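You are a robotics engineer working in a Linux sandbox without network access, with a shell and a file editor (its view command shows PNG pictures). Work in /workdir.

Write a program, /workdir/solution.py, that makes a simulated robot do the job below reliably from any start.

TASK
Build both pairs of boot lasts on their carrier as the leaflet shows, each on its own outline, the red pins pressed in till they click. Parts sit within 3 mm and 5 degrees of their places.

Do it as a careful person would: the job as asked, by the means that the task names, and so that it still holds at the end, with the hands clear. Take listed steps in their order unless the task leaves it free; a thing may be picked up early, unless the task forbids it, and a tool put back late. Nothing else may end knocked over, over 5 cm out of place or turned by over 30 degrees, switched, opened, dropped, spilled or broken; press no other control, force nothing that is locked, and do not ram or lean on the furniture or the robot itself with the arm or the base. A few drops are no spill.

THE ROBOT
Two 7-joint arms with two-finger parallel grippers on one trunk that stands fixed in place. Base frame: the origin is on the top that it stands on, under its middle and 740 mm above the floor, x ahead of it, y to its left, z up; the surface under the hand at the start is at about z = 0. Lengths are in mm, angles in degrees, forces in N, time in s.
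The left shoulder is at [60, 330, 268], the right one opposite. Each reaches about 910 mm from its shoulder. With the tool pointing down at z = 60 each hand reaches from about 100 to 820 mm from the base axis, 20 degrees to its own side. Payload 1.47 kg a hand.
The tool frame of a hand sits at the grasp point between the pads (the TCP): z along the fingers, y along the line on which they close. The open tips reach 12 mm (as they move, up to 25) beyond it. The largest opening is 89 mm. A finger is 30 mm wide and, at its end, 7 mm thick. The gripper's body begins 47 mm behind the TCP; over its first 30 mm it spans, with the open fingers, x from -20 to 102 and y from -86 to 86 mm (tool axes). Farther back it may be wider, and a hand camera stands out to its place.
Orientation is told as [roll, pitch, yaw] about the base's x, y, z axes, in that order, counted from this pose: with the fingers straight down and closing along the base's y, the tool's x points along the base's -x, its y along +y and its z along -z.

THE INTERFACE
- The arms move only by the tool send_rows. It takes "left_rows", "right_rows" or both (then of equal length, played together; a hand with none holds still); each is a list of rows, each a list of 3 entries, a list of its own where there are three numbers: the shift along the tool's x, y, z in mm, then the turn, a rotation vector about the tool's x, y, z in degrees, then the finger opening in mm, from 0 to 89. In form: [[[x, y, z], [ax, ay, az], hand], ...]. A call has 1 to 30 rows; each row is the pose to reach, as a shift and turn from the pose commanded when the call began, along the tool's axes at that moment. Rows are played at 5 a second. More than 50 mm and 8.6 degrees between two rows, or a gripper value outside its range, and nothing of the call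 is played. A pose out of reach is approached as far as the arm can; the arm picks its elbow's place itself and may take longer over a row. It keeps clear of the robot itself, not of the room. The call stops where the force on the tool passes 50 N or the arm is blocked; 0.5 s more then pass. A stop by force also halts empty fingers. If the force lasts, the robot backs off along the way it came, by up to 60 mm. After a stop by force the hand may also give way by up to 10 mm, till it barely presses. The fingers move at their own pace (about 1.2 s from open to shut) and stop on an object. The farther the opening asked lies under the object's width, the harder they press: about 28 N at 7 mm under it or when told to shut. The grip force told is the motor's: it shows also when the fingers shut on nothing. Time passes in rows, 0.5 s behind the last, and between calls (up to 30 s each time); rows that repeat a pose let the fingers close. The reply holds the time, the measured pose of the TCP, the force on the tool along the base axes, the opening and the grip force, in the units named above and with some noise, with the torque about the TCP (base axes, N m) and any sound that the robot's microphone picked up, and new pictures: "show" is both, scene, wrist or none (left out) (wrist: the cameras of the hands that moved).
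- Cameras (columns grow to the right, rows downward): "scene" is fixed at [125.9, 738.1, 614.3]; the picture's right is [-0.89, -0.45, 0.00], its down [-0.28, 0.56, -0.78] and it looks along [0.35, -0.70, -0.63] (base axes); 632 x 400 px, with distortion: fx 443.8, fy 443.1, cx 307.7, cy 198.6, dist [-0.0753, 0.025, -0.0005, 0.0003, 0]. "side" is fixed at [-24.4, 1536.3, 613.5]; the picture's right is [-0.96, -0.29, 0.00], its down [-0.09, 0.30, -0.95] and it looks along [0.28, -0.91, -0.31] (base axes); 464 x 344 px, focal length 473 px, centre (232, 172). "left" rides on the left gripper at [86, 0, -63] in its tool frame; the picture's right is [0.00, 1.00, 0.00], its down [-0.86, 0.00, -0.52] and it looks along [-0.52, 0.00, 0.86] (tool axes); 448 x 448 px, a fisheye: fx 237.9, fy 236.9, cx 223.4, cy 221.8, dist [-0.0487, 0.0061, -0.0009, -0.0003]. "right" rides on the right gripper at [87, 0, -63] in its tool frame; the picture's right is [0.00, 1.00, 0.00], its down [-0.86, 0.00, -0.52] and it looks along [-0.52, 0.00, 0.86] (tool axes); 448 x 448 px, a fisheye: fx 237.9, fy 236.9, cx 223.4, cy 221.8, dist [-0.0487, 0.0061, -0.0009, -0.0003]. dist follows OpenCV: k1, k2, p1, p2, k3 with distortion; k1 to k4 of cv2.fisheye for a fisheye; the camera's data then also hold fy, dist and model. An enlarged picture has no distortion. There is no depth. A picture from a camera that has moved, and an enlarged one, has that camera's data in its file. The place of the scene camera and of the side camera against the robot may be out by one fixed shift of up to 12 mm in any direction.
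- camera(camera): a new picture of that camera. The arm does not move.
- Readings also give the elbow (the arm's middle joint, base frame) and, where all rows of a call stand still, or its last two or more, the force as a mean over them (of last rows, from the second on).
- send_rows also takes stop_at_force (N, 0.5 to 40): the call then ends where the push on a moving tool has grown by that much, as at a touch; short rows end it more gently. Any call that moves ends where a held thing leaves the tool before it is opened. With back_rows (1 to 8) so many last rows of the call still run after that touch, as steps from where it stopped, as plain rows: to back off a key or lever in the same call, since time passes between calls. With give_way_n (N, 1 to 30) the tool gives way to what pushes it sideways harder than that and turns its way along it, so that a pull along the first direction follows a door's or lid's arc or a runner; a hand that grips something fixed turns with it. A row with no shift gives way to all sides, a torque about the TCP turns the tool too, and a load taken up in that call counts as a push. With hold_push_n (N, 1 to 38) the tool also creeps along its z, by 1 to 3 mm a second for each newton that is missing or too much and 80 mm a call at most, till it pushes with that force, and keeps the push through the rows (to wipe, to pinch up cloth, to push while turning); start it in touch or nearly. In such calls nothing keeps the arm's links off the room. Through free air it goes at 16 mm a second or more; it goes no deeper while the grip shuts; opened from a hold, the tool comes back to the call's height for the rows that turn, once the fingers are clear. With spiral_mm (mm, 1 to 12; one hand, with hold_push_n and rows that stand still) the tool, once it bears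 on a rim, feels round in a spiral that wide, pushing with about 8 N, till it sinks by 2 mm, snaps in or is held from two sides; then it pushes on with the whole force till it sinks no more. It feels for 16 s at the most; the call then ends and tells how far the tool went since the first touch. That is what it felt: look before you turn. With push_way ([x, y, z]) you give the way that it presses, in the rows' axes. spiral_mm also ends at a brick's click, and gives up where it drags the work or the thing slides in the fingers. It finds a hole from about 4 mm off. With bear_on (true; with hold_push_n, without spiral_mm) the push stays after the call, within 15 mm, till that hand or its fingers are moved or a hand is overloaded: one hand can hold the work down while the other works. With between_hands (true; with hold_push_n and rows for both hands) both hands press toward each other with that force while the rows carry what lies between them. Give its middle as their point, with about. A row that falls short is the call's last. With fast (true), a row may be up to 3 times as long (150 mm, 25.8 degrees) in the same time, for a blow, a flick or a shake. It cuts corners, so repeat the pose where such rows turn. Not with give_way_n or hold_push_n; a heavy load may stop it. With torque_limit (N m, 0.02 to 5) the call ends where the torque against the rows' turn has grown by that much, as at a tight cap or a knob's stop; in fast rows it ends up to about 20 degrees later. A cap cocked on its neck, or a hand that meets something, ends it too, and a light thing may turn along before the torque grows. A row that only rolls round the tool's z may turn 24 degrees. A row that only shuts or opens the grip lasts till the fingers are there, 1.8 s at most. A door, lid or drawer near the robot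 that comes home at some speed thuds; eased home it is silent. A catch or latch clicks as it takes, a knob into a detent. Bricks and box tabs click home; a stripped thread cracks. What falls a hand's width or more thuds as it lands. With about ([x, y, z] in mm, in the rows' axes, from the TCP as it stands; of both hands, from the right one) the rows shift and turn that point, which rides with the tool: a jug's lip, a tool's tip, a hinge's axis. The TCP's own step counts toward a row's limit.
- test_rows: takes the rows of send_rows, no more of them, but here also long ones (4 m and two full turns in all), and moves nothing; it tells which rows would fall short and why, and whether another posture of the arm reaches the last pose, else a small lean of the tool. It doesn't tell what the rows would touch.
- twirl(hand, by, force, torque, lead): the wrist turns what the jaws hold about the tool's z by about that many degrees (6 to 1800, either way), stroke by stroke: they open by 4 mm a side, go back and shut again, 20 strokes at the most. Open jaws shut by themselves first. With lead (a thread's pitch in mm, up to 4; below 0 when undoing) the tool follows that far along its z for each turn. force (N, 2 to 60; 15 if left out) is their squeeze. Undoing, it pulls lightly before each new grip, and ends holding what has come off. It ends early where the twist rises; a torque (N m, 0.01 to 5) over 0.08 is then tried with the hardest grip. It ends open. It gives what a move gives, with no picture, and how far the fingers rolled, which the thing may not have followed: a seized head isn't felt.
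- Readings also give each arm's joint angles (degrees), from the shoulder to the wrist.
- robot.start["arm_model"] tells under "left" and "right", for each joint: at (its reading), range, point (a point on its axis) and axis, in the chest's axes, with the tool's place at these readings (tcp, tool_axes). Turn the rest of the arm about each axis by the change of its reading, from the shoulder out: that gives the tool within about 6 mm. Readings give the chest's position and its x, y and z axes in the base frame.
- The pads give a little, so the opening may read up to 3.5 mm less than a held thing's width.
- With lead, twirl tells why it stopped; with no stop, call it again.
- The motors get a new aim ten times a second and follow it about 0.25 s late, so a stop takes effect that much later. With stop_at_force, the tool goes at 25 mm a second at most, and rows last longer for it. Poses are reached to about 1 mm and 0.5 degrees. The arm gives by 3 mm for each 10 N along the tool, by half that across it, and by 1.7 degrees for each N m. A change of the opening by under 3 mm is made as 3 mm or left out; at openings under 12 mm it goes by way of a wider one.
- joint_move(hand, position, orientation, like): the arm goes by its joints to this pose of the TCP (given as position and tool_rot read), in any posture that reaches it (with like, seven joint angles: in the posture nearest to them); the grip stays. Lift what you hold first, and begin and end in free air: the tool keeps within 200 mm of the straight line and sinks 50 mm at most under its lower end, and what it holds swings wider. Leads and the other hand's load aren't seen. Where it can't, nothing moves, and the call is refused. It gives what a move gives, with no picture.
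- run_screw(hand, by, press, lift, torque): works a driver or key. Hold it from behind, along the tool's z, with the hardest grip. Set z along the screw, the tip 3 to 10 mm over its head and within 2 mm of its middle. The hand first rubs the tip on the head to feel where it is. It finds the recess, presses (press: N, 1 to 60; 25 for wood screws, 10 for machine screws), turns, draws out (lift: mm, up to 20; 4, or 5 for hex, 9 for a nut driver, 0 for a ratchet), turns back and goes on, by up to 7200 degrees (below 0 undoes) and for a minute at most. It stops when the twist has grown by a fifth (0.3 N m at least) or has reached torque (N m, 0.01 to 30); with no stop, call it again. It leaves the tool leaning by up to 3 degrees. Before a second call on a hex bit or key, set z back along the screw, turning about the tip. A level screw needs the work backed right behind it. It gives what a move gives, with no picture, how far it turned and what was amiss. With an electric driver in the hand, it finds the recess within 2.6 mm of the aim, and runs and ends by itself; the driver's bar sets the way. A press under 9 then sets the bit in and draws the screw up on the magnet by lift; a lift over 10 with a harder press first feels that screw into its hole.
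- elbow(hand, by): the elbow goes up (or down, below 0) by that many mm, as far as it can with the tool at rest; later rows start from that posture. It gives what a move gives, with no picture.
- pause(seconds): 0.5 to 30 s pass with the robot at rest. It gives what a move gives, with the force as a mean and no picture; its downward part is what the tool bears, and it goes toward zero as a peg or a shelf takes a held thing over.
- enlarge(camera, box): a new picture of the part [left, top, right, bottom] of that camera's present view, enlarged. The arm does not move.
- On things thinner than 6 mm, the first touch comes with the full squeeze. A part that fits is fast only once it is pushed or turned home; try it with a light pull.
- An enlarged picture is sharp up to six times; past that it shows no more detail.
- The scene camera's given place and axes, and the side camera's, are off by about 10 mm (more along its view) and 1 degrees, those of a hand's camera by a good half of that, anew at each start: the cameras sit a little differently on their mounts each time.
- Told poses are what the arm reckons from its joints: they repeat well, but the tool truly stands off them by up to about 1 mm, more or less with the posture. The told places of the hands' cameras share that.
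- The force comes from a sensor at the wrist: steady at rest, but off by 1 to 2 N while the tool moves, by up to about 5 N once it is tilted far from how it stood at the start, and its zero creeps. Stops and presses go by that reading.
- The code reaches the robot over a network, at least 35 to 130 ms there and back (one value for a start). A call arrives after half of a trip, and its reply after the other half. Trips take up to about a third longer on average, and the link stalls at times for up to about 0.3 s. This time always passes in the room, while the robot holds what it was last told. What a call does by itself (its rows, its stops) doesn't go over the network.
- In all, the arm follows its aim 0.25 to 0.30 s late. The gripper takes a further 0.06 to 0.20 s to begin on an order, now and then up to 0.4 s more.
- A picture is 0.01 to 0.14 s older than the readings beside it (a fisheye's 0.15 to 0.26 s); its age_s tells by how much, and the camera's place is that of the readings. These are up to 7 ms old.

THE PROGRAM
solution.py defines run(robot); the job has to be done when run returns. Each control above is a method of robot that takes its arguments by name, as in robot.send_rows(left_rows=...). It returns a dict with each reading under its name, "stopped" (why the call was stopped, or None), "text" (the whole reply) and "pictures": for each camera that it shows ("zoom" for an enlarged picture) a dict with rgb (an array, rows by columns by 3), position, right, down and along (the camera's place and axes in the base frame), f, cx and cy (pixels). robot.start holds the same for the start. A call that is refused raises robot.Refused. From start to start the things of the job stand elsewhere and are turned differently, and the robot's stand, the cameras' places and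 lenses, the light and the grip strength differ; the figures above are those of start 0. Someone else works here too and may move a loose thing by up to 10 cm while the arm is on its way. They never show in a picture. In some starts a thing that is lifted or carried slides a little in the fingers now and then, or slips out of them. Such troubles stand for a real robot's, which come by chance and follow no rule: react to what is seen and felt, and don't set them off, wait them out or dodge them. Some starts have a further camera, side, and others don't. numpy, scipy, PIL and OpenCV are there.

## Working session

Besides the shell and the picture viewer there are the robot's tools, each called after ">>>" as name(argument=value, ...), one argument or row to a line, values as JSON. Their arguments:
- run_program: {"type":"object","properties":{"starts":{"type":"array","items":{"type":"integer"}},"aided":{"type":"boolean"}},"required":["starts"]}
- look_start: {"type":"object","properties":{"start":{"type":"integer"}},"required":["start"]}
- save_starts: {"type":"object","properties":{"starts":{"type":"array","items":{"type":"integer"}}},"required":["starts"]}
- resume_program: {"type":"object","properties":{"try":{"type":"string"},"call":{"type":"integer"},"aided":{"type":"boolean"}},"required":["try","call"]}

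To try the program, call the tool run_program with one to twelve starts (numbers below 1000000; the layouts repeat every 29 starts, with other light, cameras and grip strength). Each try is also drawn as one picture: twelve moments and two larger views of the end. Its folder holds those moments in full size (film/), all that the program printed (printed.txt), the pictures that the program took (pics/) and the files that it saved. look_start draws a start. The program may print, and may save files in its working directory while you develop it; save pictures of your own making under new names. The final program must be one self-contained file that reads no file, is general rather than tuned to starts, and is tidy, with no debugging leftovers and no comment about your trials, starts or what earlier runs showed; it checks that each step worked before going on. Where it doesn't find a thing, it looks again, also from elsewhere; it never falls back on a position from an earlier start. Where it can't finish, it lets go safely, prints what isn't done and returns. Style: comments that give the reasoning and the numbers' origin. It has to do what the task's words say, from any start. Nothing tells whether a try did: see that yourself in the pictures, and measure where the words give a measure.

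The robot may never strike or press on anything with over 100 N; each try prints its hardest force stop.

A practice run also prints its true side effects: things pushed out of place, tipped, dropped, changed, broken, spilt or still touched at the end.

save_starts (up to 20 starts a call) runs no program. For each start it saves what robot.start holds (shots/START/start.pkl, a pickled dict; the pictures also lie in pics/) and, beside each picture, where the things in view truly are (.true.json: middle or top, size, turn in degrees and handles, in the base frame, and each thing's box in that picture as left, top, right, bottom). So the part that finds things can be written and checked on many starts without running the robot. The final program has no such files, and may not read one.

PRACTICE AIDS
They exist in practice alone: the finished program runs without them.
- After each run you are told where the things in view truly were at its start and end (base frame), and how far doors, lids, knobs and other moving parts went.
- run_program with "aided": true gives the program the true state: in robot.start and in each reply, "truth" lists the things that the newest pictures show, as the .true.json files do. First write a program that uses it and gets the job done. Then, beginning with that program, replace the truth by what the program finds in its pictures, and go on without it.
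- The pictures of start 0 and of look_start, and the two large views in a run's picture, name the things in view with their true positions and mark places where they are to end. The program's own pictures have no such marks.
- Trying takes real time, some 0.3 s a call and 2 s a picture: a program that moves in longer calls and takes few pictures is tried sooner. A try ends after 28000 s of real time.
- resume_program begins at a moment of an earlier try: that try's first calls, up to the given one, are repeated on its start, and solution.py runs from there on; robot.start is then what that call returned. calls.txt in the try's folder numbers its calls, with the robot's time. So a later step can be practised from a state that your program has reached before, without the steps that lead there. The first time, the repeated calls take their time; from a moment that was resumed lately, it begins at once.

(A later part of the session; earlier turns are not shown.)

```bash
cd /workdir && cat src/c_arm.py src/d_plan.py
```

```text
# ---------------------------------------------------------------- arms

OPEN = 89
NEAREST, FARTHEST = 220, 700    # the upright tool's range from the shoulder, by the arm's links


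class Setback(Exception):
    """A step has not worked, but may do so after another look."""


class Slipped(Setback):
    """The part has left the fingers."""


class Refusal(Setback):
    """The robot has turned a call down, and nothing has moved."""


class Link:
    """The robot, with its latest readings."""

    def __init__(self, robot):
        self.robot, self.readings, self.snaps = robot, dict(robot.start), 0

    def call(self, control, **arguments):
        try:
            reply = getattr(self.robot, control)(**arguments)
        except self.robot.Refused as refusal:
            raise Refusal(f"the robot refused: {refusal}") from None
        self.readings.update(reply)
        self.snaps += any(sound in str(reply.get("heard")) for sound in ("snap", "click"))
        return reply


class Arm:
    def __init__(self, link, bench, side):
        self.link, self.bench, self.side = link, bench, side
        self.sign = 1 if side == "left" else -1
        self.shoulder = np.array([60, 330 * self.sign])
        self.opening = OPEN
        self.lens = link.call("camera", camera=side)["pictures"][side]
        axes = np.column_stack([self.lens[name] for name in ("right", "down", "along")])
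        self.mount = inv(self.tool) @ pose(self.lens["position"], turn_of(axes))
        # The gripper's grey body fills the foot of the picture and tells the colour cast.
        grey = np.median(self.lens["rgb"][-53:-13, 150:300], axis=(0, 1)) + 1
        self.balance = grey.min() / grey

    def read(self, name):
        return np.array(self.link.readings[f"{self.side}_{name}"], float)

    @property
    def tool(self):
        turn = Rotation.from_euler("xyz", self.read("tool_rot"), degrees=True)
        return pose(self.read("position"), turn.as_rotvec(degrees=True)) @ pose(turn=(0, 180, 0))

    @property
    def width(self):
        return float(self.read("grip_width"))

    def reach(self, point):
        return norm(point[:2] - self.shoulder)

    def bearing(self, point):
        x, y = point[:2] - self.shoulder
        return np.degrees(np.arctan2(y, x))

    def strain(self, tool):
        """The cost of a pose for this arm, by its wrist, which lies 247 behind the TCP."""
        wrist = moved(tool, (0, 0, -247))
        reach = self.reach(wrist)
        if not NEAREST - 30 < reach < FARTHEST or self.reach(tool[:3, 3]) < 110:
            return np.inf
        return ((reach - 430) / 230) ** 4 + (self.bearing(wrist) / 100) ** 2

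    def glance(self):
        picture = self.link.call("camera", camera=self.side)["pictures"][self.side]
        return View(picture, self.tool, self.mount, self.width, self.balance)

    def zoom(self, points, margin):
        """An enlarged picture of these points, with a margin in mm."""
        local = moved(inv(self.tool @ self.mount), points)
        depth = np.maximum(local[:, 2:], 30)
        low, high = ((local[:, :2] - margin) / depth).min(0), ((local[:, :2] + margin) / depth).max(0)
        wanted = np.clip(np.r_[low, high], (-2, -2, -1.8, -1.8), (1.8, 1.8, 2, 2))
        lens = self.lens
        matrix = np.array([[lens["f"], 0, lens["cx"]], [0, lens["fy"], lens["cy"]], [0, 0, 1]])

        def misfit(box):    # the enlargement spans the box's four corners, undistorted
            corners = box[[0, 1, 2, 1, 0, 3, 2, 3]].reshape(4, 1, 2)
            flat = cv2.fisheye.undistortPoints(corners, matrix, np.array(lens["dist"]))[:, 0]
            return np.r_[flat.min(0), flat.max(0)] - wanted

        last = lens["rgb"].shape[0] - 1
        box = least_squares(misfit, last / 2 + 0.8 * lens["f"] * np.arctan(wanted)).x
        middle = np.clip((box[:2] + box[2:]) / 2, 20, last - 20)
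        half = np.maximum((box[2:] - box[:2]) / 2, 20)
        box = np.clip(np.r_[middle - half, middle + half], 0, last).round().astype(int)
        reply = self.link.call("enlarge", camera=self.side, box=box.tolist())
        return View(reply["pictures"]["zoom"], self.tool, self.mount, self.width, self.balance)

    def rows(self, frames):
        steps = [inv(self.tool) @ frame for frame in frames]
        return {f"{self.side}_rows": [
            [step[:3, 3].tolist(), turn_of(step).tolist(), float(self.opening)] for step in steps]}

    def play(self, frames, **options):
        """Goes through these tool poses. Returns whether it did so without a stop."""
        while frames:
            # A rotation vector flips at half a turn, so a call ends short of that.
            count = next((n for n, frame in enumerate(frames[:30])
                          if not close(self.tool, frame, np.inf, 170)), 30)
            stopped = self.link.call("send_rows", **self.rows(frames[:count]), **options)["stopped"]
            if stopped and "left the tool" in stopped:
                raise Slipped("the part slipped out of the fingers")
            if stopped or (frames[count:] and not close(self.tool, frames[count - 1], 8, 1.5)):
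                return False
            frames = frames[count:]
        return True

    def way(self, start, end, step, spin=None):
        """Rows from one pose to another, eased at both ends and bent round the arm's own foot."""
        if spin is None:
            spin = wrapped(heading(end) - heading(start))
        lean = turn_of(inv(start) @ pose(turn=(0, 0, -spin)) @ end)
        line = segment(start[:3, 3], end[:3, 3] + 1e-6, 100)
        out = line[:, :2] - self.shoulder
        reach = norm(out, axis=1)
        least = np.linspace(min(reach[0], NEAREST + 20), min(reach[-1], NEAREST + 20), 101)
        line[:, :2] = self.shoulder + unit(out) * np.maximum(reach, least)[:, None]
        line = evenly(line, 100)
        rows = max(100 * norm(line[1] - line[0]) / step, (abs(spin) + norm(lean)) / 7)
        count = int(np.ceil(rows)) + (2 if rows > 1 else 0)
        pace = np.minimum(np.minimum(np.arange(count), np.arange(count)[::-1]) + 1, 3)
        frames = []
        for share in np.cumsum(pace) / pace.sum():
            frame = pose(turn=(0, 0, spin * share)) @ start @ pose(turn=lean * share)
            frame[:3, 3] = [np.interp(100 * share, range(101), column) for column in line.T]
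            frames.append(frame)
        return frames

    def move(self, target, step=30, **options):
        return self.play(self.way(self.tool, target, step) + [target], **options)

    def travel(self, target, height):
        """Up to that height of the TCP, across and down, turning the way that the wrist can."""
        for attempt in range(3):
            start = self.tool
            spin = wrapped(heading(target) - heading(start))
            spin += self.sign * (wrapped(self.wrist_at(target)) - self.wrist_at(target))
            up, over = (at_height(frame, max(frame[2, 3], height)) for frame in (start, target))
            gates = (up, over) if close(up, over, 130, 20) and abs(spin) < 90 else map(
                self.gate, (up, over))
            stops, frames = (start, up, *gates, over, target), []
            for leg, (here, there) in enumerate(zip(stops, stops[1:])):
                if leg == 2:
                    frames += map(self.bench.off_wall, self.way(here, there, 34, spin))
                elif not close(here, there, 0.01, 1):
                    frames += self.way(here, there, 30)
            self.play(frames + [target])
            if close(self.tool, target, 4, 2):
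                return
            if self.link.readings["stopped"]:
                break
            if attempt == 1:
                self.straighten(self.gate(at_height(target, max(target[2, 3], height + 60))))
        raise Setback(f"the {self.side} hand cannot get there")

    def gate(self, tool):
        """The nearest pose toward the table's middle at which the hand can turn round.

        It sweeps 140 mm, and the robot keeps that well clear of its trunk and its other arm. A
        slanting hand is set upright for it, or the wrist might swing over the arm's own shoulder.
        """
        if lean(tool) > 25:
            tool = upright(np.r_[moved(tool, (0, 0, -120))[:2], tool[2, 3]], heading(tool) + 180)
        for place in segment(tool[:2, 3], (350, 0), 30):
            if (norm(place) > 200 and self.reach(place) > NEAREST - 10
                    and self.reach(place * (1, -1)) > 260):
                return pose(np.r_[place - tool[:2, 3], 0]) @ tool

    def reaches(self, frames):
        """Whether the arm could go straight on through these poses."""
        reply = self.link.call("test_rows", **self.rows(frames))
        return "fall short" not in reply["text"]

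    def wrist_at(self, target):
        """What the last joint would come to, turning the short way; it ends at 175 degrees."""
        spin = wrapped(heading(target) - heading(self.tool))
        swing = wrapped(self.bearing(target[:3, 3]) - self.bearing(self.tool[:3, 3]))
        return self.read("joint angles")[6] + self.sign * (spin - swing)

    def straighten(self, target):
        """Goes there by the joints, with the elbow upright; the tool may sink by 50 on the way."""
        if self.tool[2, 3] < target[2, 3] - 5:
            self.move(at_height(self.tool, target[2, 3]))
        joints = self.read("joint angles")
        joints[::2] = -self.sign * self.bearing(target[:3, 3]), 0, 0, wrapped(self.wrist_at(target))
        turn = Rotation.from_matrix((target @ pose(turn=(0, 180, 0)))[:3, :3])
        self.link.call("joint_move", hand=self.side, position=target[:3, 3].tolist(),
                       orientation=turn.as_euler("xyz", degrees=True).tolist(), like=joints.tolist())

    def set_fingers(self, opening):
        """Opens or shuts, and waits: the fingers start 0.2 to 0.6 s late and do 15 mm a row."""
        self.opening = min(opening, OPEN)
        self.play([self.tool] * 4)


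def upright(point, bearing):
    """The tool pointing down, with its camera on the side that has this bearing."""
    return pose(point, (0, 0, bearing)) @ pose(turn=(180, 0, 0))


# ---------------------------------------------------------------- planning grips

# Where the pads may close on a part, best first: along which of its axes, and about which point.
PINCHES = {
    "heel piece": [("y", (-20, 0, 32)), ("x", (-28, 0, 32)), ("x", (-28, 0, 44)),
                   ("z", (-20, 0, 37))],
    "forepart": [("y", (34, 0, 24)), ("y", (48, 0, 16)), ("z", (24, 12, 15)), ("z", (24, -12, 15)),
                 ("y", (48, 0, 8)), ("y", (22, 0, 8))],
    "instep block": [("y", (23, 0, 50)), ("y", (20, 0, 40)), ("y", (16, 0, 35)), ("x", (17, 0, 40)),
                     ("z", (6, 0, 51)), ("x", (17, 0, 43))],
    "pin": [("y", (0, 0, 39.5)), ("z", (0, 0, 23.5))]}      # by its ends if it lies along a rim
# Where that point may lie on the pads (tool x, z), best first. A pin's head is taken with a
# corner of the pads, which then clear the instep block or, for a fallen pin, the floor.
PAD_SPOTS = [(0, 6), (0, 13), (-7, 14), (7, 14)]
PIN_PAD_SPOTS = [(-8, 20.5), (8, 20.5), (-11, 21.5), (11, 21.5), (0, 20.5)]
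# Slants (which way is up) from which a part that is let go on the table settles on its sole.
# Its weight then lies at least 10 degrees inside the edge on which it stands.
SLANTS = {
    "heel piece": [(0, 0.12, 0.99), (0, -0.12, 0.99), (-0.3, 0, 0.95), (0.25, 0, 0.97)],
    "forepart": [(0, 0.6, 0.8), (0, -0.6, 0.8), (0.7, 0, 0.7), (0.88, 0, 0.47), (-0.88, 0, 0.47)],
    "instep block": [(0, 0.42, 0.91), (0, -0.42, 0.91), (-0.7, 0, 0.7), (0.42, 0, 0.91)],
    "pin": []}
STEEPEST = 62       # beyond this lean the hand's body meets the table before the fingers do
SECOND_GRIP = 6     # the cost of setting a part down and taking it anew; a lean of 35 costs 1
NUDGE = 35          # a part is pushed this far to make room for a 30 mm wide finger
Grasp = namedtuple("Grasp", "hold width cost")      # hold: the part's pose in the tool frame


def grasps_on(shape):
    """Every way of closing the fingers on the part in which only the pads touch it."""
    closing = {"x": (0, 0, 90), "y": (0, 0, 0), "z": (90, 0, 0)}
    spots = PIN_PAD_SPOTS if shape.kind == "pin" else PAD_SPOTS
    grasps = []
    for rank, (axis, point) in enumerate(PINCHES[shape.kind]):
        for flip, roll, spot in np.ndindex(2, 48, len(spots)):
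            tool = (pose(point, closing[axis]) @ pose(turn=(180 * flip, 0, 0))
                    @ pose(turn=(0, 7.5 * roll, 0)) @ pose((-spots[spot][0], 0, -spots[spot][1])))
            x, y, z = moved(inv(tool), shape.cloud).T
            between = y[(abs(x) < 15) & (z > -14) & (z < 23)]
            tool, width = tool @ pose((0, (between.min() + between.max()) / 2, 0)), np.ptp(between)
            if not hand_meets(tool, width + 5, shape.cloud, 1.5):
                # The camera sees more edges from the toe's side than from the round heel's.
                grasps.append(Grasp(inv(tool), width, 0.4 * rank + 0.3 * spot + (1 - tool[0, 0]) / 2))
    return grasps


def alike(shape, frame):
    """The poses that come to the same as this one: a pin may be turned about its axis."""
    if shape.kind != "pin":
        return [frame]
    if tilt(frame) > 10:    # the pads are to close level
        frame = frame @ pose(turn=(0, 0, np.degrees(np.arctan2(frame[2, 1], frame[2, 0]))))
    return [frame @ pose(turn=(0, 0, turn)) for turn in range(0, 360, 30)]


def lowest(shape, frame):
    return (shape.corners @ frame[2, :3]).min() + frame[2, 3]


def headroom(tool, width, floor):
    """By how much the pads clear the floor, and the rest of the hand also a tray's rim."""
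    heights = np.array([moved(tool, hand_corners(opening))[:, 2] - floor
                        for opening in (width, min(width + 18, OPEN))])
    return min(heights[:, :80].min() - 0.5, heights[:, 80:].min() - 14)     # 80 are the fingers'


def lean_cost(tool):
    return (lean(tool) / 35) ** 2


def layings(shape, hold, width, slack):
    """(Cost, tool pose) of the ways to set the held part down on the table, at the origin.

    slack: how far over the table it may be let go, where the hand cannot come lower.
    """
    ways = []
    for up in RESTS[shape.kind] + SLANTS[shape.kind]:
        if shape.kind == "pin" and up[2] == 1 or hold[2, :3] @ up > -0.2:
            continue
        frame = righted(up) @ pose(-shape.centre)
        tool = raised(frame, -lowest(shape, frame)) @ inv(hold)
        if up in SLANTS[shape.kind]:
            still_to_do = SECOND_GRIP + 3 * (1.1 - up[2])
        else:       # one more grip from upright, two from a side, three from upside down
            still_to_do = SECOND_GRIP * (1 if up[2] == 1 else 4 if up[2] > -0.5 else 7)
        gap = max(-headroom(tool, width, 0), 0)
        if gap < slack:
            ways.append((still_to_do + lean_cost(tool) + gap / 3, raised(tool, gap)))
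    return sorted(ways, key=lambda way: way[0])


def next_grip(part):
    """Roughly the tool pose that takes a lying part further: leaning toward the part's top."""
    top = part.frame[:3, 2]
    tool = upright((0, 0, 20), np.degrees(np.arctan2(-top[1], -top[0])))
    return pose(part.centre, 50 * np.cross((0, 0, 1), top)) @ tool


def cheapest(options, surcharge):
    """The best of the (cost, ...) options; the slow surcharge is reckoned only while it matters."""
    best = (np.inf,)
    for cost, *option in sorted(options, key=lambda option: option[0]):
        if cost >= best[0]:
            break
        cost += surcharge(*option)
        if cost < best[0]:
            best = (cost, *option)
    return best


class Bench:
    """What is known of the table: where the things are and where there is room."""
    CELL = 10
    GRID = np.moveaxis(np.mgrid[-200:1000:CELL, -1000:1000:CELL, 0:1], 0, -1)[:, :, 0].astype(float)

    def __init__(self):
        self.carrier = Thing(Carrier(), None)
        self.loose, self.holders, self.built = [], [], {}       # built: by (kind, seat)
        self.held = None
        self.bare = np.zeros(self.GRID.shape[:2], bool)         # where green table was seen
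        self.flat = self.bare.copy()                            # that, the trays and the carrier
        self.heights = np.zeros(self.bare.shape)
        self.rims = np.empty((0, 3))                            # points of those near a fallen pin
        self.wall = np.array([1, 0, 0, -np.inf])                # a plane: normal and offset
        self.letdowns = []                                      # tool poses that have not worked
        self.unreachable = []                                   # (arm, tool pose)

    def things(self, but=None):
        return [thing for thing in (self.carrier, *self.loose, *self.holders, *self.built.values(),
                                    self.held) if thing not in (None, but)]

    def obstacles(self, but):
        return np.vstack([self.rims] + [thing.cloud for thing in self.things(but)])

    def cells(self, points):
        index = ((points - self.GRID[0, 0])[:, :2] / self.CELL).round().astype(int)
        return tuple(np.clip(index, 0, np.array(self.bare.shape) - 1).T)

    def map_table(self, view):
        """Notes where the table shows. The wall stands on its far edge."""
        seen = view.shows(self.GRID.reshape(-1, 3), []).reshape(self.bare.shape)
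        self.bare |= binary_opening(seen & (sample(view.mask("green"), view.project(self.GRID)) > 0))
        table = self.GRID[self.bare]
        if len(table):
            normals = np.array([pose(turn=(0, 0, bearing))[:3, 0] for bearing in range(-30, 31)])
            normal = normals[((table - table.mean(0)) @ normals.T).max(0).argmin()]
            self.wall = np.r_[normal, -(table @ normal).max()]

    def map_heights(self):
        """What is neither table, tray nor carrier may rise as steeply as the leaflet does:
        by 2 mm a mm from its front edge, and almost at once from its sides."""
        self.flat |= self.bare | self.on_carrier(self.GRID, 20)
        for thing in self.loose:
            self.flat |= norm(self.GRID - thing.centre, axis=2) < 80
        self.heights = self.CELL * distance_transform_edt(~self.flat, sampling=(2, 5))

    def map_rims(self, view, centre):
        """A tray's rim, 4 mm thick, stands where the table's green ends at its foot or its top."""
        foot = np.moveaxis(np.mgrid[-70:71:2, -70:71:2, 0:1], 0, -1)[:, :, 0] + centre * (1, 1, 0)
        top = foot + (0, 0, RIM_Z)
        table = sum(sample(view.mask("green"), view.project(level)) for level in (foot, top)) > 0
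        rims = top[binary_dilation(binary_opening(table), iterations=2)
                   & binary_opening(~table, iterations=5)]      # a pin is narrower than a tray
        self.rims = rims[view.shows(rims, self.things())]

    def off_wall(self, tool):
        """The pose, drawn back as far as it takes for the hand to keep 30 mm from the wall."""
        normal = self.wall[:3]
        over = (moved(tool, hand_corners(OPEN)) @ normal).max() + self.wall[3] + 30
        return pose(-normal * max(over, 0)) @ tool

    def on_carrier(self, points, margin):
        local = moved(inv(self.carrier.frame), points)[..., :2]
        return (abs(local) < self.carrier.shape.border[2, :2] + margin).all(-1)

    def move_carrier(self, frame):
        shift = frame @ inv(self.carrier.frame)
        for thing in (self.carrier, *self.built.values()):
            thing.frame = shift @ thing.frame

    def free_spots(self, radius):
        """(Cost, point) of the places on the bare table with that much room."""
        room = self.CELL * distance_transform_edt(self.bare & ~self.on_carrier(self.GRID, 5))
        for thing in self.loose + self.holders:
            room = np.minimum(room, norm((self.GRID - thing.centre)[..., :2], axis=2)
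                              - thing.shape.radius)
        # A part may topple or roll, so it is best kept far from the leaflet and the table's edges.
        safe = self.CELL * distance_transform_edt(self.flat)
        cost = np.maximum(90 - room, 0) / 30 + np.maximum(150 - safe, 0) / 40
        fits = room[::3, ::3] >= min(radius, room[::3, ::3].max())
        return list(zip(cost[::3, ::3][fits], self.GRID[::3, ::3][fits]))

    def hindrance(self, tool, openings, but, margin=1.2):
        """The cost of the hand's coming down to this pose: infinite if it meets a known thing."""
        if not close(tool, self.off_wall(tool), 1, 1):
            return np.inf
        points = self.obstacles(but)
        points = points[norm(points - tool[:3, 3], axis=1) < 260]
        if any(hand_meets(backed_off(tool, by), opening, points, margin)
               for by in (0, 12, 25, 45) for opening in openings):
            return np.inf
        corners = moved(tool, hand_corners(openings[-1]))
        ground = np.minimum(self.heights[self.cells(corners)], 260)     # the leaflet's height
        failures = sum(close(tool, other, 25, 25) for other in self.letdowns)
        return max((ground - corners[:, 2]).max(), 0) / 10 + (0, 3, 12, np.inf)[min(failures, 3)]

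    def pushes(self, part):
        """(Cost, tool pose, shift) of the ways for the shut fingertips to give the part more room."""
        cloud = part.cloud
        floor, ways = cloud[:, 2].min(), []
        points = self.obstacles(part)
        neighbours = KDTree(points[points[:, 2] > floor + 3])
        for bearing in range(0, 360, 15):
            shift = NUDGE * pose(turn=(0, 0, bearing))[:3, 0]
            rooms = [neighbours.query(cloud + share * shift)[0].min() for share in (0, 0.2, 0.5, 0.9)]
            if min(rooms) < min(rooms[0], 3) - 1.5:
                continue
            # Pushed on against a rim, the part would take the tray along.
            over_rim = np.mean(self.bare[self.cells(cloud)] != self.bare[self.cells(cloud + shift)])
            gain = min(rooms[-1], 25) / 8 - 15 * over_rim
            for turn, aside, level in itertools.product(range(0, 360, 45), (0, -0.3, 0.3), (0.2, 0.55)):
                tip = part.centre + aside * np.cross(shift, (0, 0, 1))
                tip[2] = floor + level * np.ptp(cloud[:, 2])
                tool = raised(upright(tip, bearing + turn), fingertip(0))
                if hand_meets(tool, 0, cloud, -1):
                    while hand_meets(tool, 0, cloud, 2.5):
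                        tool = pose(-shift / 20) @ tool
                    # Best is a low push through its middle, square on.
                    ways.append((3 * abs(aside) + level + turn % 90 / 90 - gain, tool, shift))
        return ways


def backed_off(tool, by):
    """The pose that much higher, reached as nearly straight up as the pads' plane allows."""
    way = np.array([0, 0, 1]) - tool[2, 1] * tool[:3, 1]
    return pose(by * way / way[2]) @ tool
```

```bash
cd /workdir && sed -n 1,400p src/e_job.py
```

```text
# ---------------------------------------------------------------- the job

ORDER = ("heel piece", "forepart", "instep block", "pin")       # the leaflet's steps
# How far above home a part meets its peg, slot or hole.
ENTRY = {"heel piece": PEG_TOP, "forepart": 73.5, "instep block": 43.5, "pin": PIN_SHAFT}
CATCH = 7           # a pin rests this far above home, or up to 4 more, till it is pressed
DOVETAILED = ("forepart", "instep block")
# Their way in: heights over the entry, and offsets toward the toe. The flat face must pass the
# heel's top edge; below the tenon's 4 mm taper the part runs against the heel, because drawn
# 1 mm forward the 15 degree flanks lock themselves. Once down, it is eased forward again.
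DOVETAIL_WAY = (-8, -4, -1.5), (-0.9, 0, 1.3)
EASE_FORWARD = 1.4
FEELERS = ((0, 0), (1.2, 0), (-1.2, 0), (0, 1.3), (0, -1.3))    # offsets to try, ahead and aside
CLEAR_Z = 102       # a heel piece on the carrier stands 87 high
TOUCH = 6           # N; the force reading wanders by 1 to 2 while the tool moves
HARDEST = 40        # N; push fits take up to 35, and the robot stops at 50
TRIES = 12          # grips for one seat, counting those that only turn the part over


def log(*a): pass


def rounds():
    """(Place, bearing) of look after look across the table; no round is like the one before."""
    for lap in itertools.count():
        x, aside, bearing = np.sin(lap * np.array([2.4, 1, 1.7])) * 90
        for y in (-550, -300, 0, 300, 550):
            yield np.array([300 + x, y + aside, 0]), bearing


class Job:
    def __init__(self, robot):
        self.link, self.bench = Link(robot), Bench()
        self.arms = [Arm(self.link, self.bench, side) for side in ("left", "right")]
        self.arm = None         # the one at work; the other is parked
        self.hold = None        # the held part's pose in the tool frame
        self.grip = 0           # the opening at which it was gripped
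        self.parts, shapes = {}, {}
        for kind in ORDER:
            for seat, (colour, foot) in enumerate(Carrier.FEET):
                shape = Pin() if kind == "pin" else Piece(kind, colour, foot * (kind == "forepart"))
                self.parts[kind, seat] = shapes.setdefault(shape.name, shape)
        self.grasps = {shape: grasps_on(shape) for shape in shapes.values()}
        self.trouble = "a part does not go home"
        self.last_seen = {}     # for each shape, where a part of it went missing
        self.rounds = rounds()

    def missing(self):
        return (Counter(self.parts.values())
                - Counter(thing.shape for thing in self.bench.things()))

    def lose(self, part):
        self.last_seen[part.shape] = part.centre * (1, 1, 0)
        if part in self.bench.loose:
            self.bench.loose.remove(part)
        if part is self.bench.held:
            self.bench.held = None

    # ------------------------------------------------------------ getting about

    def clear_height(self, tool):
        """The TCP's height at which the hand, so turned, and what it holds clear everything."""
        low = moved(tool, hand_corners(40))[:, 2].min()
        if self.bench.held:
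            low = min(low, lowest(self.bench.held.shape, tool @ self.hold))
        return CLEAR_Z + tool[2, 3] - low

    def above(self, tool):
        return at_height(tool, self.clear_height(tool))

    def travel(self, target):
        arm = self.arm
        height = max(self.clear_height(frame) for end in (arm.tool, target)
                     for frame in [end] + arm.way(end, arm.gate(end), 100))
        if abs(arm.read("joint angles")[2]) > (60 if self.bench.held else 30):
            # Rows let the elbow wander, in time as far as a joint's end.
            high = arm.gate(at_height(target, max(target[2, 3], height + 55)))
            arm.travel(high, height)
            with suppress(Refusal):
                arm.straighten(high)
        arm.travel(target, height)

    def park(self):
        """Out to the arm's own side, so far that its elbow does not lean into the other's way."""
        place = np.r_[self.arm.shoulder + (340, 300 * self.arm.sign), 300]
        self.travel(self.bench.off_wall(upright(place, 0)))

    def use(self, arm):
        if arm is not self.arm:
            self.arm = self.arms[arm is self.arms[0]]
            self.park()
            self.arm = arm

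    def viewpoint(self, point, bearing, height):
        """The upright pose at that height whose camera aims at the point, as near as it reaches."""
        tool = upright((0, 0, height), bearing)
        camera = tool @ self.arm.mount
        hit = camera[:3, 3] + camera[:3, 2] * (point[2] - camera[2, 3]) / camera[2, 2]
        place = np.clip((point - hit)[:2], (170, -700), (560, 700))     # off trunk and leaflet
        out = place - self.arm.shoulder
        tool[:2, 3] = self.arm.shoulder + unit(out) * np.clip(norm(out), NEAREST, 740 - height / 2)
        return self.bench.off_wall(tool)

    # ------------------------------------------------------------ looking

    def refit(self, view, thing, spread, search, least=GOOD_FIT):
        """Corrects the thing's pose by the picture; returns whether it was found there."""
        frame, share = fit(view, thing.shape, thing.frame, spread, search, self.bench.things(thing))
        if share > least and thing is self.bench.carrier:
            self.bench.move_carrier(frame)
        elif share > least:
            thing.frame = unsunk(view, thing.shape, frame)
        return share > least

    def spot_carrier(self):
        """Finds the empty carrier, from where the hand is or else from over the table."""
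        carrier = self.bench.carrier
        for side in (None, 100, -100, 350):
            if side is not None:
                self.travel(self.viewpoint(np.array([330, side * self.arm.sign, 0]), 0, 290))
            view = self.arm.glance()
            rough = find_carrier(view, carrier.shape)
            if rough is not None:
                carrier.frame, share = fit(view, carrier.shape, rough, (15, 15, 15, 2, 2, 5), 20)
                if share > GOOD_FIT:
                    return
        raise Setback("the carrier is not to be seen")

    def calibrate(self, arm):
        """Finds how the camera truly sits on the hand, from four views round the carrier."""
        carrier, sightings = self.bench.carrier, []
        self.use(arm)
        self.spot_carrier()
        centre = carrier.centre
        for turn, height, aside in ((-130, 210, 60), (-45, 140, -40), (45, 210, -40), (130, 140, 60)):
            self.travel(self.viewpoint(centre + (0, aside * arm.sign, 0),
                                       arm.bearing(centre) + arm.sign * turn, height))
            view = arm.zoom(centre[None], 0.75 * height)
            for shift in sorted(np.mgrid[-24:25:12, -24:25:12, 0:1].reshape(3, -1).T, key=norm):
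                frame, share = fit(view, carrier.shape, pose(shift) @ carrier.frame,
                                   (15, 15, 15, 2, 2, 5), 16)
                if share > 0.8:
                    sightings.append((view.tool, inv(view.frame) @ frame))
                    break
        if len(sightings) == 4:
            mount, frame, misfit = calibrated(arm.mount, sightings, carrier.shape)
            log("cal", arm.side, inv(arm.mount) @ mount, frame, misfit)
            if misfit < 0.8:
                arm.mount, carrier.frame = mount, frame
                return
        raise Setback("the views of the carrier do not agree")

    def follow_carrier(self, view):
        """Finds the carrier again in a wide picture, also if someone has moved it by 10 cm."""
        bench, carrier = self.bench, self.bench.carrier
        was, best, best_share = carrier.frame, carrier.frame, 0.7
        shifts = sorted(np.mgrid[-100:101:25, -100:101:25, -1:2].reshape(3, -1).T * (1, 1, 18),
                        key=norm)
        for x, y, turn in shifts:
            bench.move_carrier(pose((x, y, 0)) @ was @ pose(turn=(0, 0, turn)))
            others = bench.things(carrier)
            if len(visible_edges(view, carrier.shape, carrier.frame, others)[0]) < 50:
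                if x == y == turn == 0:
                    break       # too little of it is in this picture to tell
                continue
            frame, share = fit(view, carrier.shape, carrier.frame, (20, 20, 0.5, 0.1, 0.1, 10),
                               20, others)
            if share > best_share:
                best, best_share = frame, share
            if share > SURE_FIT:
                break
        bench.move_carrier(best)

    def survey(self, point, bearing):
        """Looks down on the table round the point, and brings the list of parts up to date."""
        bench = self.bench
        self.use(min(self.arms, key=lambda arm: arm.reach(point) - 150 * (arm is self.arm)))
        arm, lookout = self.arm, self.viewpoint(point, bearing, 290)
        # A second view from 80 mm aside tells parts from their likenesses up on the leaflet.
        swing = -np.copysign(np.degrees(80 / arm.reach(lookout[:3, 3])), arm.bearing(lookout[:3, 3]))
        self.travel(turned_about(np.r_[arm.shoulder, 0], (0, 0, swing)) @ lookout)
        witness = arm.glance()
        arm.opening = OPEN
        self.travel(lookout)
        wide = arm.glance()
        self.follow_carrier(wide)
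        for part in list(bench.loose):
            share = coloured(wide, part, bench.things(part))
            if share is not None and share < 0.85:
                self.lose(part)
        for colour in ("yellow", "blue", "red"):
            self.identify(colour, point, wide, witness)
        bench.map_table(wide)
        bench.map_heights()

    def identify(self, colour, point, wide, witness):
        """Makes out the missing parts among the patches of that colour round the point.

        First come those that lie flat; one that went missing here is then tried in any pose.
        """
        spots = [spot for spot in patches(wide, colour, self.bench.things())
                 if spot[0] > -120 and abs(spot[1] - point[1]) < 230 and norm(spot - point) < 400]
        unsure = []
        for spot in sorted(spots, key=lambda spot: norm(spot - point))[:6]:
            shapes = [shape for shape in self.missing() if shape.colour == colour]
            if shapes:
                view = self.arm.zoom(spot[None], 55 if colour == "red" else 80)
                part, share = recognise(view, spot, shapes, self.bench.things(), False)
                log("spot", colour, 0, spot, share, part and part.shape.name, part and part.frame)
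                near = norm(spot - point) < 160
                if (part and self.is_real(part, witness)
                        and not (near and part.shape in self.last_seen and share < SURE_FIT)):
                    self.enlist(part, view)
                elif near:
                    unsure.append((view, spot))
        for view, spot in unsure:
            shapes = [shape for shape in self.missing()
                      if shape.colour == colour and shape in self.last_seen]
            part = shapes and recognise(view, spot, shapes, self.bench.things(), True)[0]
            log("spot", colour, 1, spot, part and part.shape.name, part and part.frame)
            if part and self.is_real(part, witness):
                self.enlist(part, view)

    def is_real(self, part, witness):
        """Whether the second view bears the part out, and no known thing is in its place."""
        share, core = coloured(witness, part, self.bench.things()), part.cloud[::5]
        return ((share is None or share > 0.7) and lowest(part.shape, part.frame) > -20
                and all(thing.shape.solid(moved(inv(thing.frame), core), -1).mean() < 0.4
                        for thing in self.bench.loose + list(self.bench.built.values())
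                        if thing.shape.colour == part.shape.colour))

    def enlist(self, part, view):
        bench, part.frame = self.bench, unsunk(view, part.shape, part.frame)
        if part.shape.kind == "pin" and tilt(part.frame) < 12 and not bench.on_carrier(part.centre, 0):
            # Only a holder keeps a pin upright, which tells its height better than its size does.
            head = view.on_level(view.project(moved(part.frame, (0, 0, 40))), TRAY_Z + 40)
            part.frame = pose(head - (0, 0, 40))
            bench.holders = [holder for holder in bench.holders
                             if not close(holder.frame, part.frame, 20, 180)]
            bench.holders.append(Thing(Holder(), part.frame))
        elif part.shape.kind == "pin":
            bench.map_rims(view, part.centre)
        bench.loose.append(part)

    def search(self, shape):
        """Looks for a missing part where it was last seen, then all over the table."""
        def at_hand():
            return any(part.shape is shape for part in self.bench.loose)

        if shape in self.last_seen:
            point = self.last_seen[shape]
            for bearing in (0, 100, -100):
                if shape in self.missing():
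                    self.attempt(self.survey, point, bearing)
            del self.last_seen[shape]
        for _ in range(10):
            if not at_hand():
                self.last_seen[shape], bearing = next(self.rounds)
                self.attempt(self.survey, self.last_seen[shape], bearing)
        if not at_hand():
            raise Setback("it is nowhere to be seen")

    def look_at_held(self):
        """Measures how the part lies in the fingers; it may have slid or swung between them."""
        arm, part = self.arm, self.bench.held
        part.frame = arm.tool @ self.hold
        if arm.width < 3:
            raise Slipped("the part slipped out of the fingers")
        others = [thing for thing in self.bench.built.values()
                  if norm(thing.centre - part.centre) < thing.shape.radius + part.shape.radius]
        view = arm.zoom(part.cloud, 6)
        best, best_share = fit(view, part.shape, part.frame, (2, 2, 2, 4, 4, 4), 3, others)
        if best_share < 0.75:
            view = arm.zoom(part.cloud, 20)
            for x, z, swing in itertools.product((-8, 0, 8), range(-6, 19, 6), range(-45, 46, 15)):
                slip = pose((x, 0, z)) @ turned_about((0, 0, 15), (0, swing, 0))
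                frame, share = fit(view, part.shape, view.tool @ slip @ self.hold,
                                   (6, 6, 6, 10, 10, 10), 5, others)
                if share > best_share + 0.03:
                    best, best_share = fit(view, part.shape, frame, (2, 2, 2, 4, 4, 4), 2, others)
        if best_share < SHADED_FIT:
            raise Setback("the part is not to be made out in the hand")
        part.frame, self.hold = best, inv(view.tool) @ best
        log("hold", pose(turn=(180, 0, 0)) @ self.hold, arm.width, best_share)

    def guide(self, kind, seat):
        """The built part whose slot or hole takes this one."""
        return {"heel piece": None, "pin": ("instep block", seat)}.get(kind, ("heel piece", seat))

    def home(self, kind, seat):
        """The part's place: on its outline, but following the slot or hole that takes it."""
        bench = self.bench
        frame = bench.carrier.frame @ bench.carrier.shape.seats[seat]
        guide = bench.built.get(self.guide(kind, seat))
        if guide:
            mouth = (HOLE_X, 0, LEDGE_Z) if kind == "pin" else (-4, 0, 70)
            frame = pose(np.r_[moved(guide.frame, mouth)[:2], frame[2, 3] + mouth[2]],
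                         (0, 0, heading(guide.frame))) @ pose(np.negative(mouth))
        return frame @ pose((HOLE_X, 0, LEDGE_Z - PIN_SHAFT)) if kind == "pin" else frame

    def peephole(self, over, guide):
        """A pose near this one from which the camera sees the guide past the part in the hand."""
        def merit(tool):
            view = View(arm.lens, tool, arm.mount, arm.width)
            held = Thing(self.bench.held.shape, tool @ self.hold)
            twist = abs(wrapped(arm.wrist_at(tool)) - wrapped(arm.wrist_at(over)))
            return (min(view.shows(guide.cloud[::4], [held], 2).mean(), 0.9) - twist / 2000
                    - norm((tool - over)[:3, 3]) / 1000 - abs(arm.reach(tool[:3, 3]) - 400) / 2000
                    - self.bench.hindrance(tool, [self.grip], self.bench.held) / 10)

        arm = self.arm
        return max((pose(guide.frame[:3, :3] @ (back, aside, 0) * (1, 1, 0)) @ over
                    for back in (0, -30, -60) for aside in range(-100, 101, 25)), key=merit)

    def look_at_seat(self, kind, seat, tool):
        """Carries the part toward that pose of the tool, and measures the seat from there."""
        bench, guide = self.bench, self.bench.built.get(self.guide(kind, seat))
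        on_carrier = inv(bench.carrier.frame) @ tool
        for _ in range(3):
            over = self.above(bench.carrier.frame @ on_carrier)
            self.travel(self.peephole(over, guide) if guide else over)
            self.look_at_held()
            if guide:
                # It stands flat on the carrier, so only its place and turn are in doubt.
                found = self.refit(self.arm.zoom(guide.cloud, 8), guide, (3, 3, 0.5, 0.5, 0.5, 3), 4)
            else:
                outline = moved(bench.carrier.frame, bench.carrier.shape.outlines[seat][1])
                found = self.refit(self.arm.zoom(outline, 25), bench.carrier,
                                   (3, 3, 0.5, 0.1, 0.1, 2), 6)
            if found:
                return
            self.follow_carrier(self.arm.glance())
        if guide:
            self.lose(bench.built.pop(self.guide(kind, seat)))
        raise Setback("the seat is not as it was")

    # ------------------------------------------------------------ taking and laying down

    def fitting(self, arm, kind, seat, hold, width, margin):
        """(Cost, tool pose at home) of fitting the part as it is held."""
        def surcharge(tool):
            return self.bench.hindrance(tool, [width, width + 8], self.bench.held, margin)

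        tools = [frame @ inv(hold) for frame in alike(self.parts[kind, seat], self.home(kind, seat))]
        options = [(lean_cost(tool) + arm.strain(tool), tool) for tool in tools if lean(tool) < 46]
        if kind == "pin":   # a pin may be let go part way in, as it is pressed anyway
            options += [(cost + short / 3, raised(tool, short))
                        for cost, tool in options for short in (8, 16)]
        return (cheapest(options, surcharge) + (tools[0],))[:2]

    def choose_grasp(self, parts, task):
        """(Cost, arm, part, tool pose, grasp) of the best way to take one of these parts."""
        shape, bench, outlooks = parts[0].shape, self.bench, {}

        def surcharge(arm, part, tool, grasp):
            floor = max(lowest(shape, part.frame), 0) + 2 * (shape.kind != "pin")
            if (headroom(tool, grasp.width, min(floor, CARRIER_Z + 2)) < 0
                    or any(arm is other and close(tool, tried, 25, 12)
                           for other, tried in bench.unreachable)):
                return np.inf
            cost = self.approach(part, tool, grasp)[0]
            key = arm, id(grasp)
            if cost < np.inf and key not in outlooks:
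                ways = layings(shape, grasp.hold, grasp.width, 18)
                if task:
                    bench.loose.remove(part)
                    ways.append(self.fitting(arm, *task, grasp.hold, grasp.width, 2))
                    bench.loose.append(part)
                outlooks[key] = min((way[0] for way in ways), default=np.inf)
            return cost + outlooks.get(key, 0)

        options = []
        for part in parts:
            # What has fallen on the carrier goes first, as it may be in the way.
            wait = 0 if bench.on_carrier(part.centre, 10) else 50
            for frame in alike(shape, part.frame):
                for grasp in self.grasps[shape]:
                    tool = frame @ inv(grasp.hold)
                    if lean(tool) < STEEPEST and abs(tool[2, 1]) < 0.7:
                        options += [(grasp.cost + lean_cost(tool) + 4 * tool[2, 1] ** 2
                                     + arm.strain(tool) + 0.1 * (arm is not self.arm) + wait,
                                     arm, part, tool, grasp) for arm in self.arms]
        return cheapest(options, surcharge)

    def approach(self, part, tool, grasp):
        """(Cost, opening) for coming down on the part: 9 mm to spare a side, or 4 if cramped."""
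        return cheapest([(0, min(grasp.width + 18, OPEN)), (1, grasp.width + 8)],
                        lambda opening: self.bench.hindrance(tool, [grasp.width, opening], part))

    def pick(self, parts, task):
        """Takes one of the parts, choosing anew if it has moved or the arm does not reach."""
        bench = self.bench
        for _ in range(12):
            cost, *choice = self.choose_grasp(parts, task)
            if not choice:
                self.nudge(parts[0])
                break
            arm, part, tool, grasp = choice
            log("grasp", cost, arm.side, part.frame, "tool", tool, "hold", grasp.hold, grasp.width)
            part.frame = tool @ grasp.hold
```

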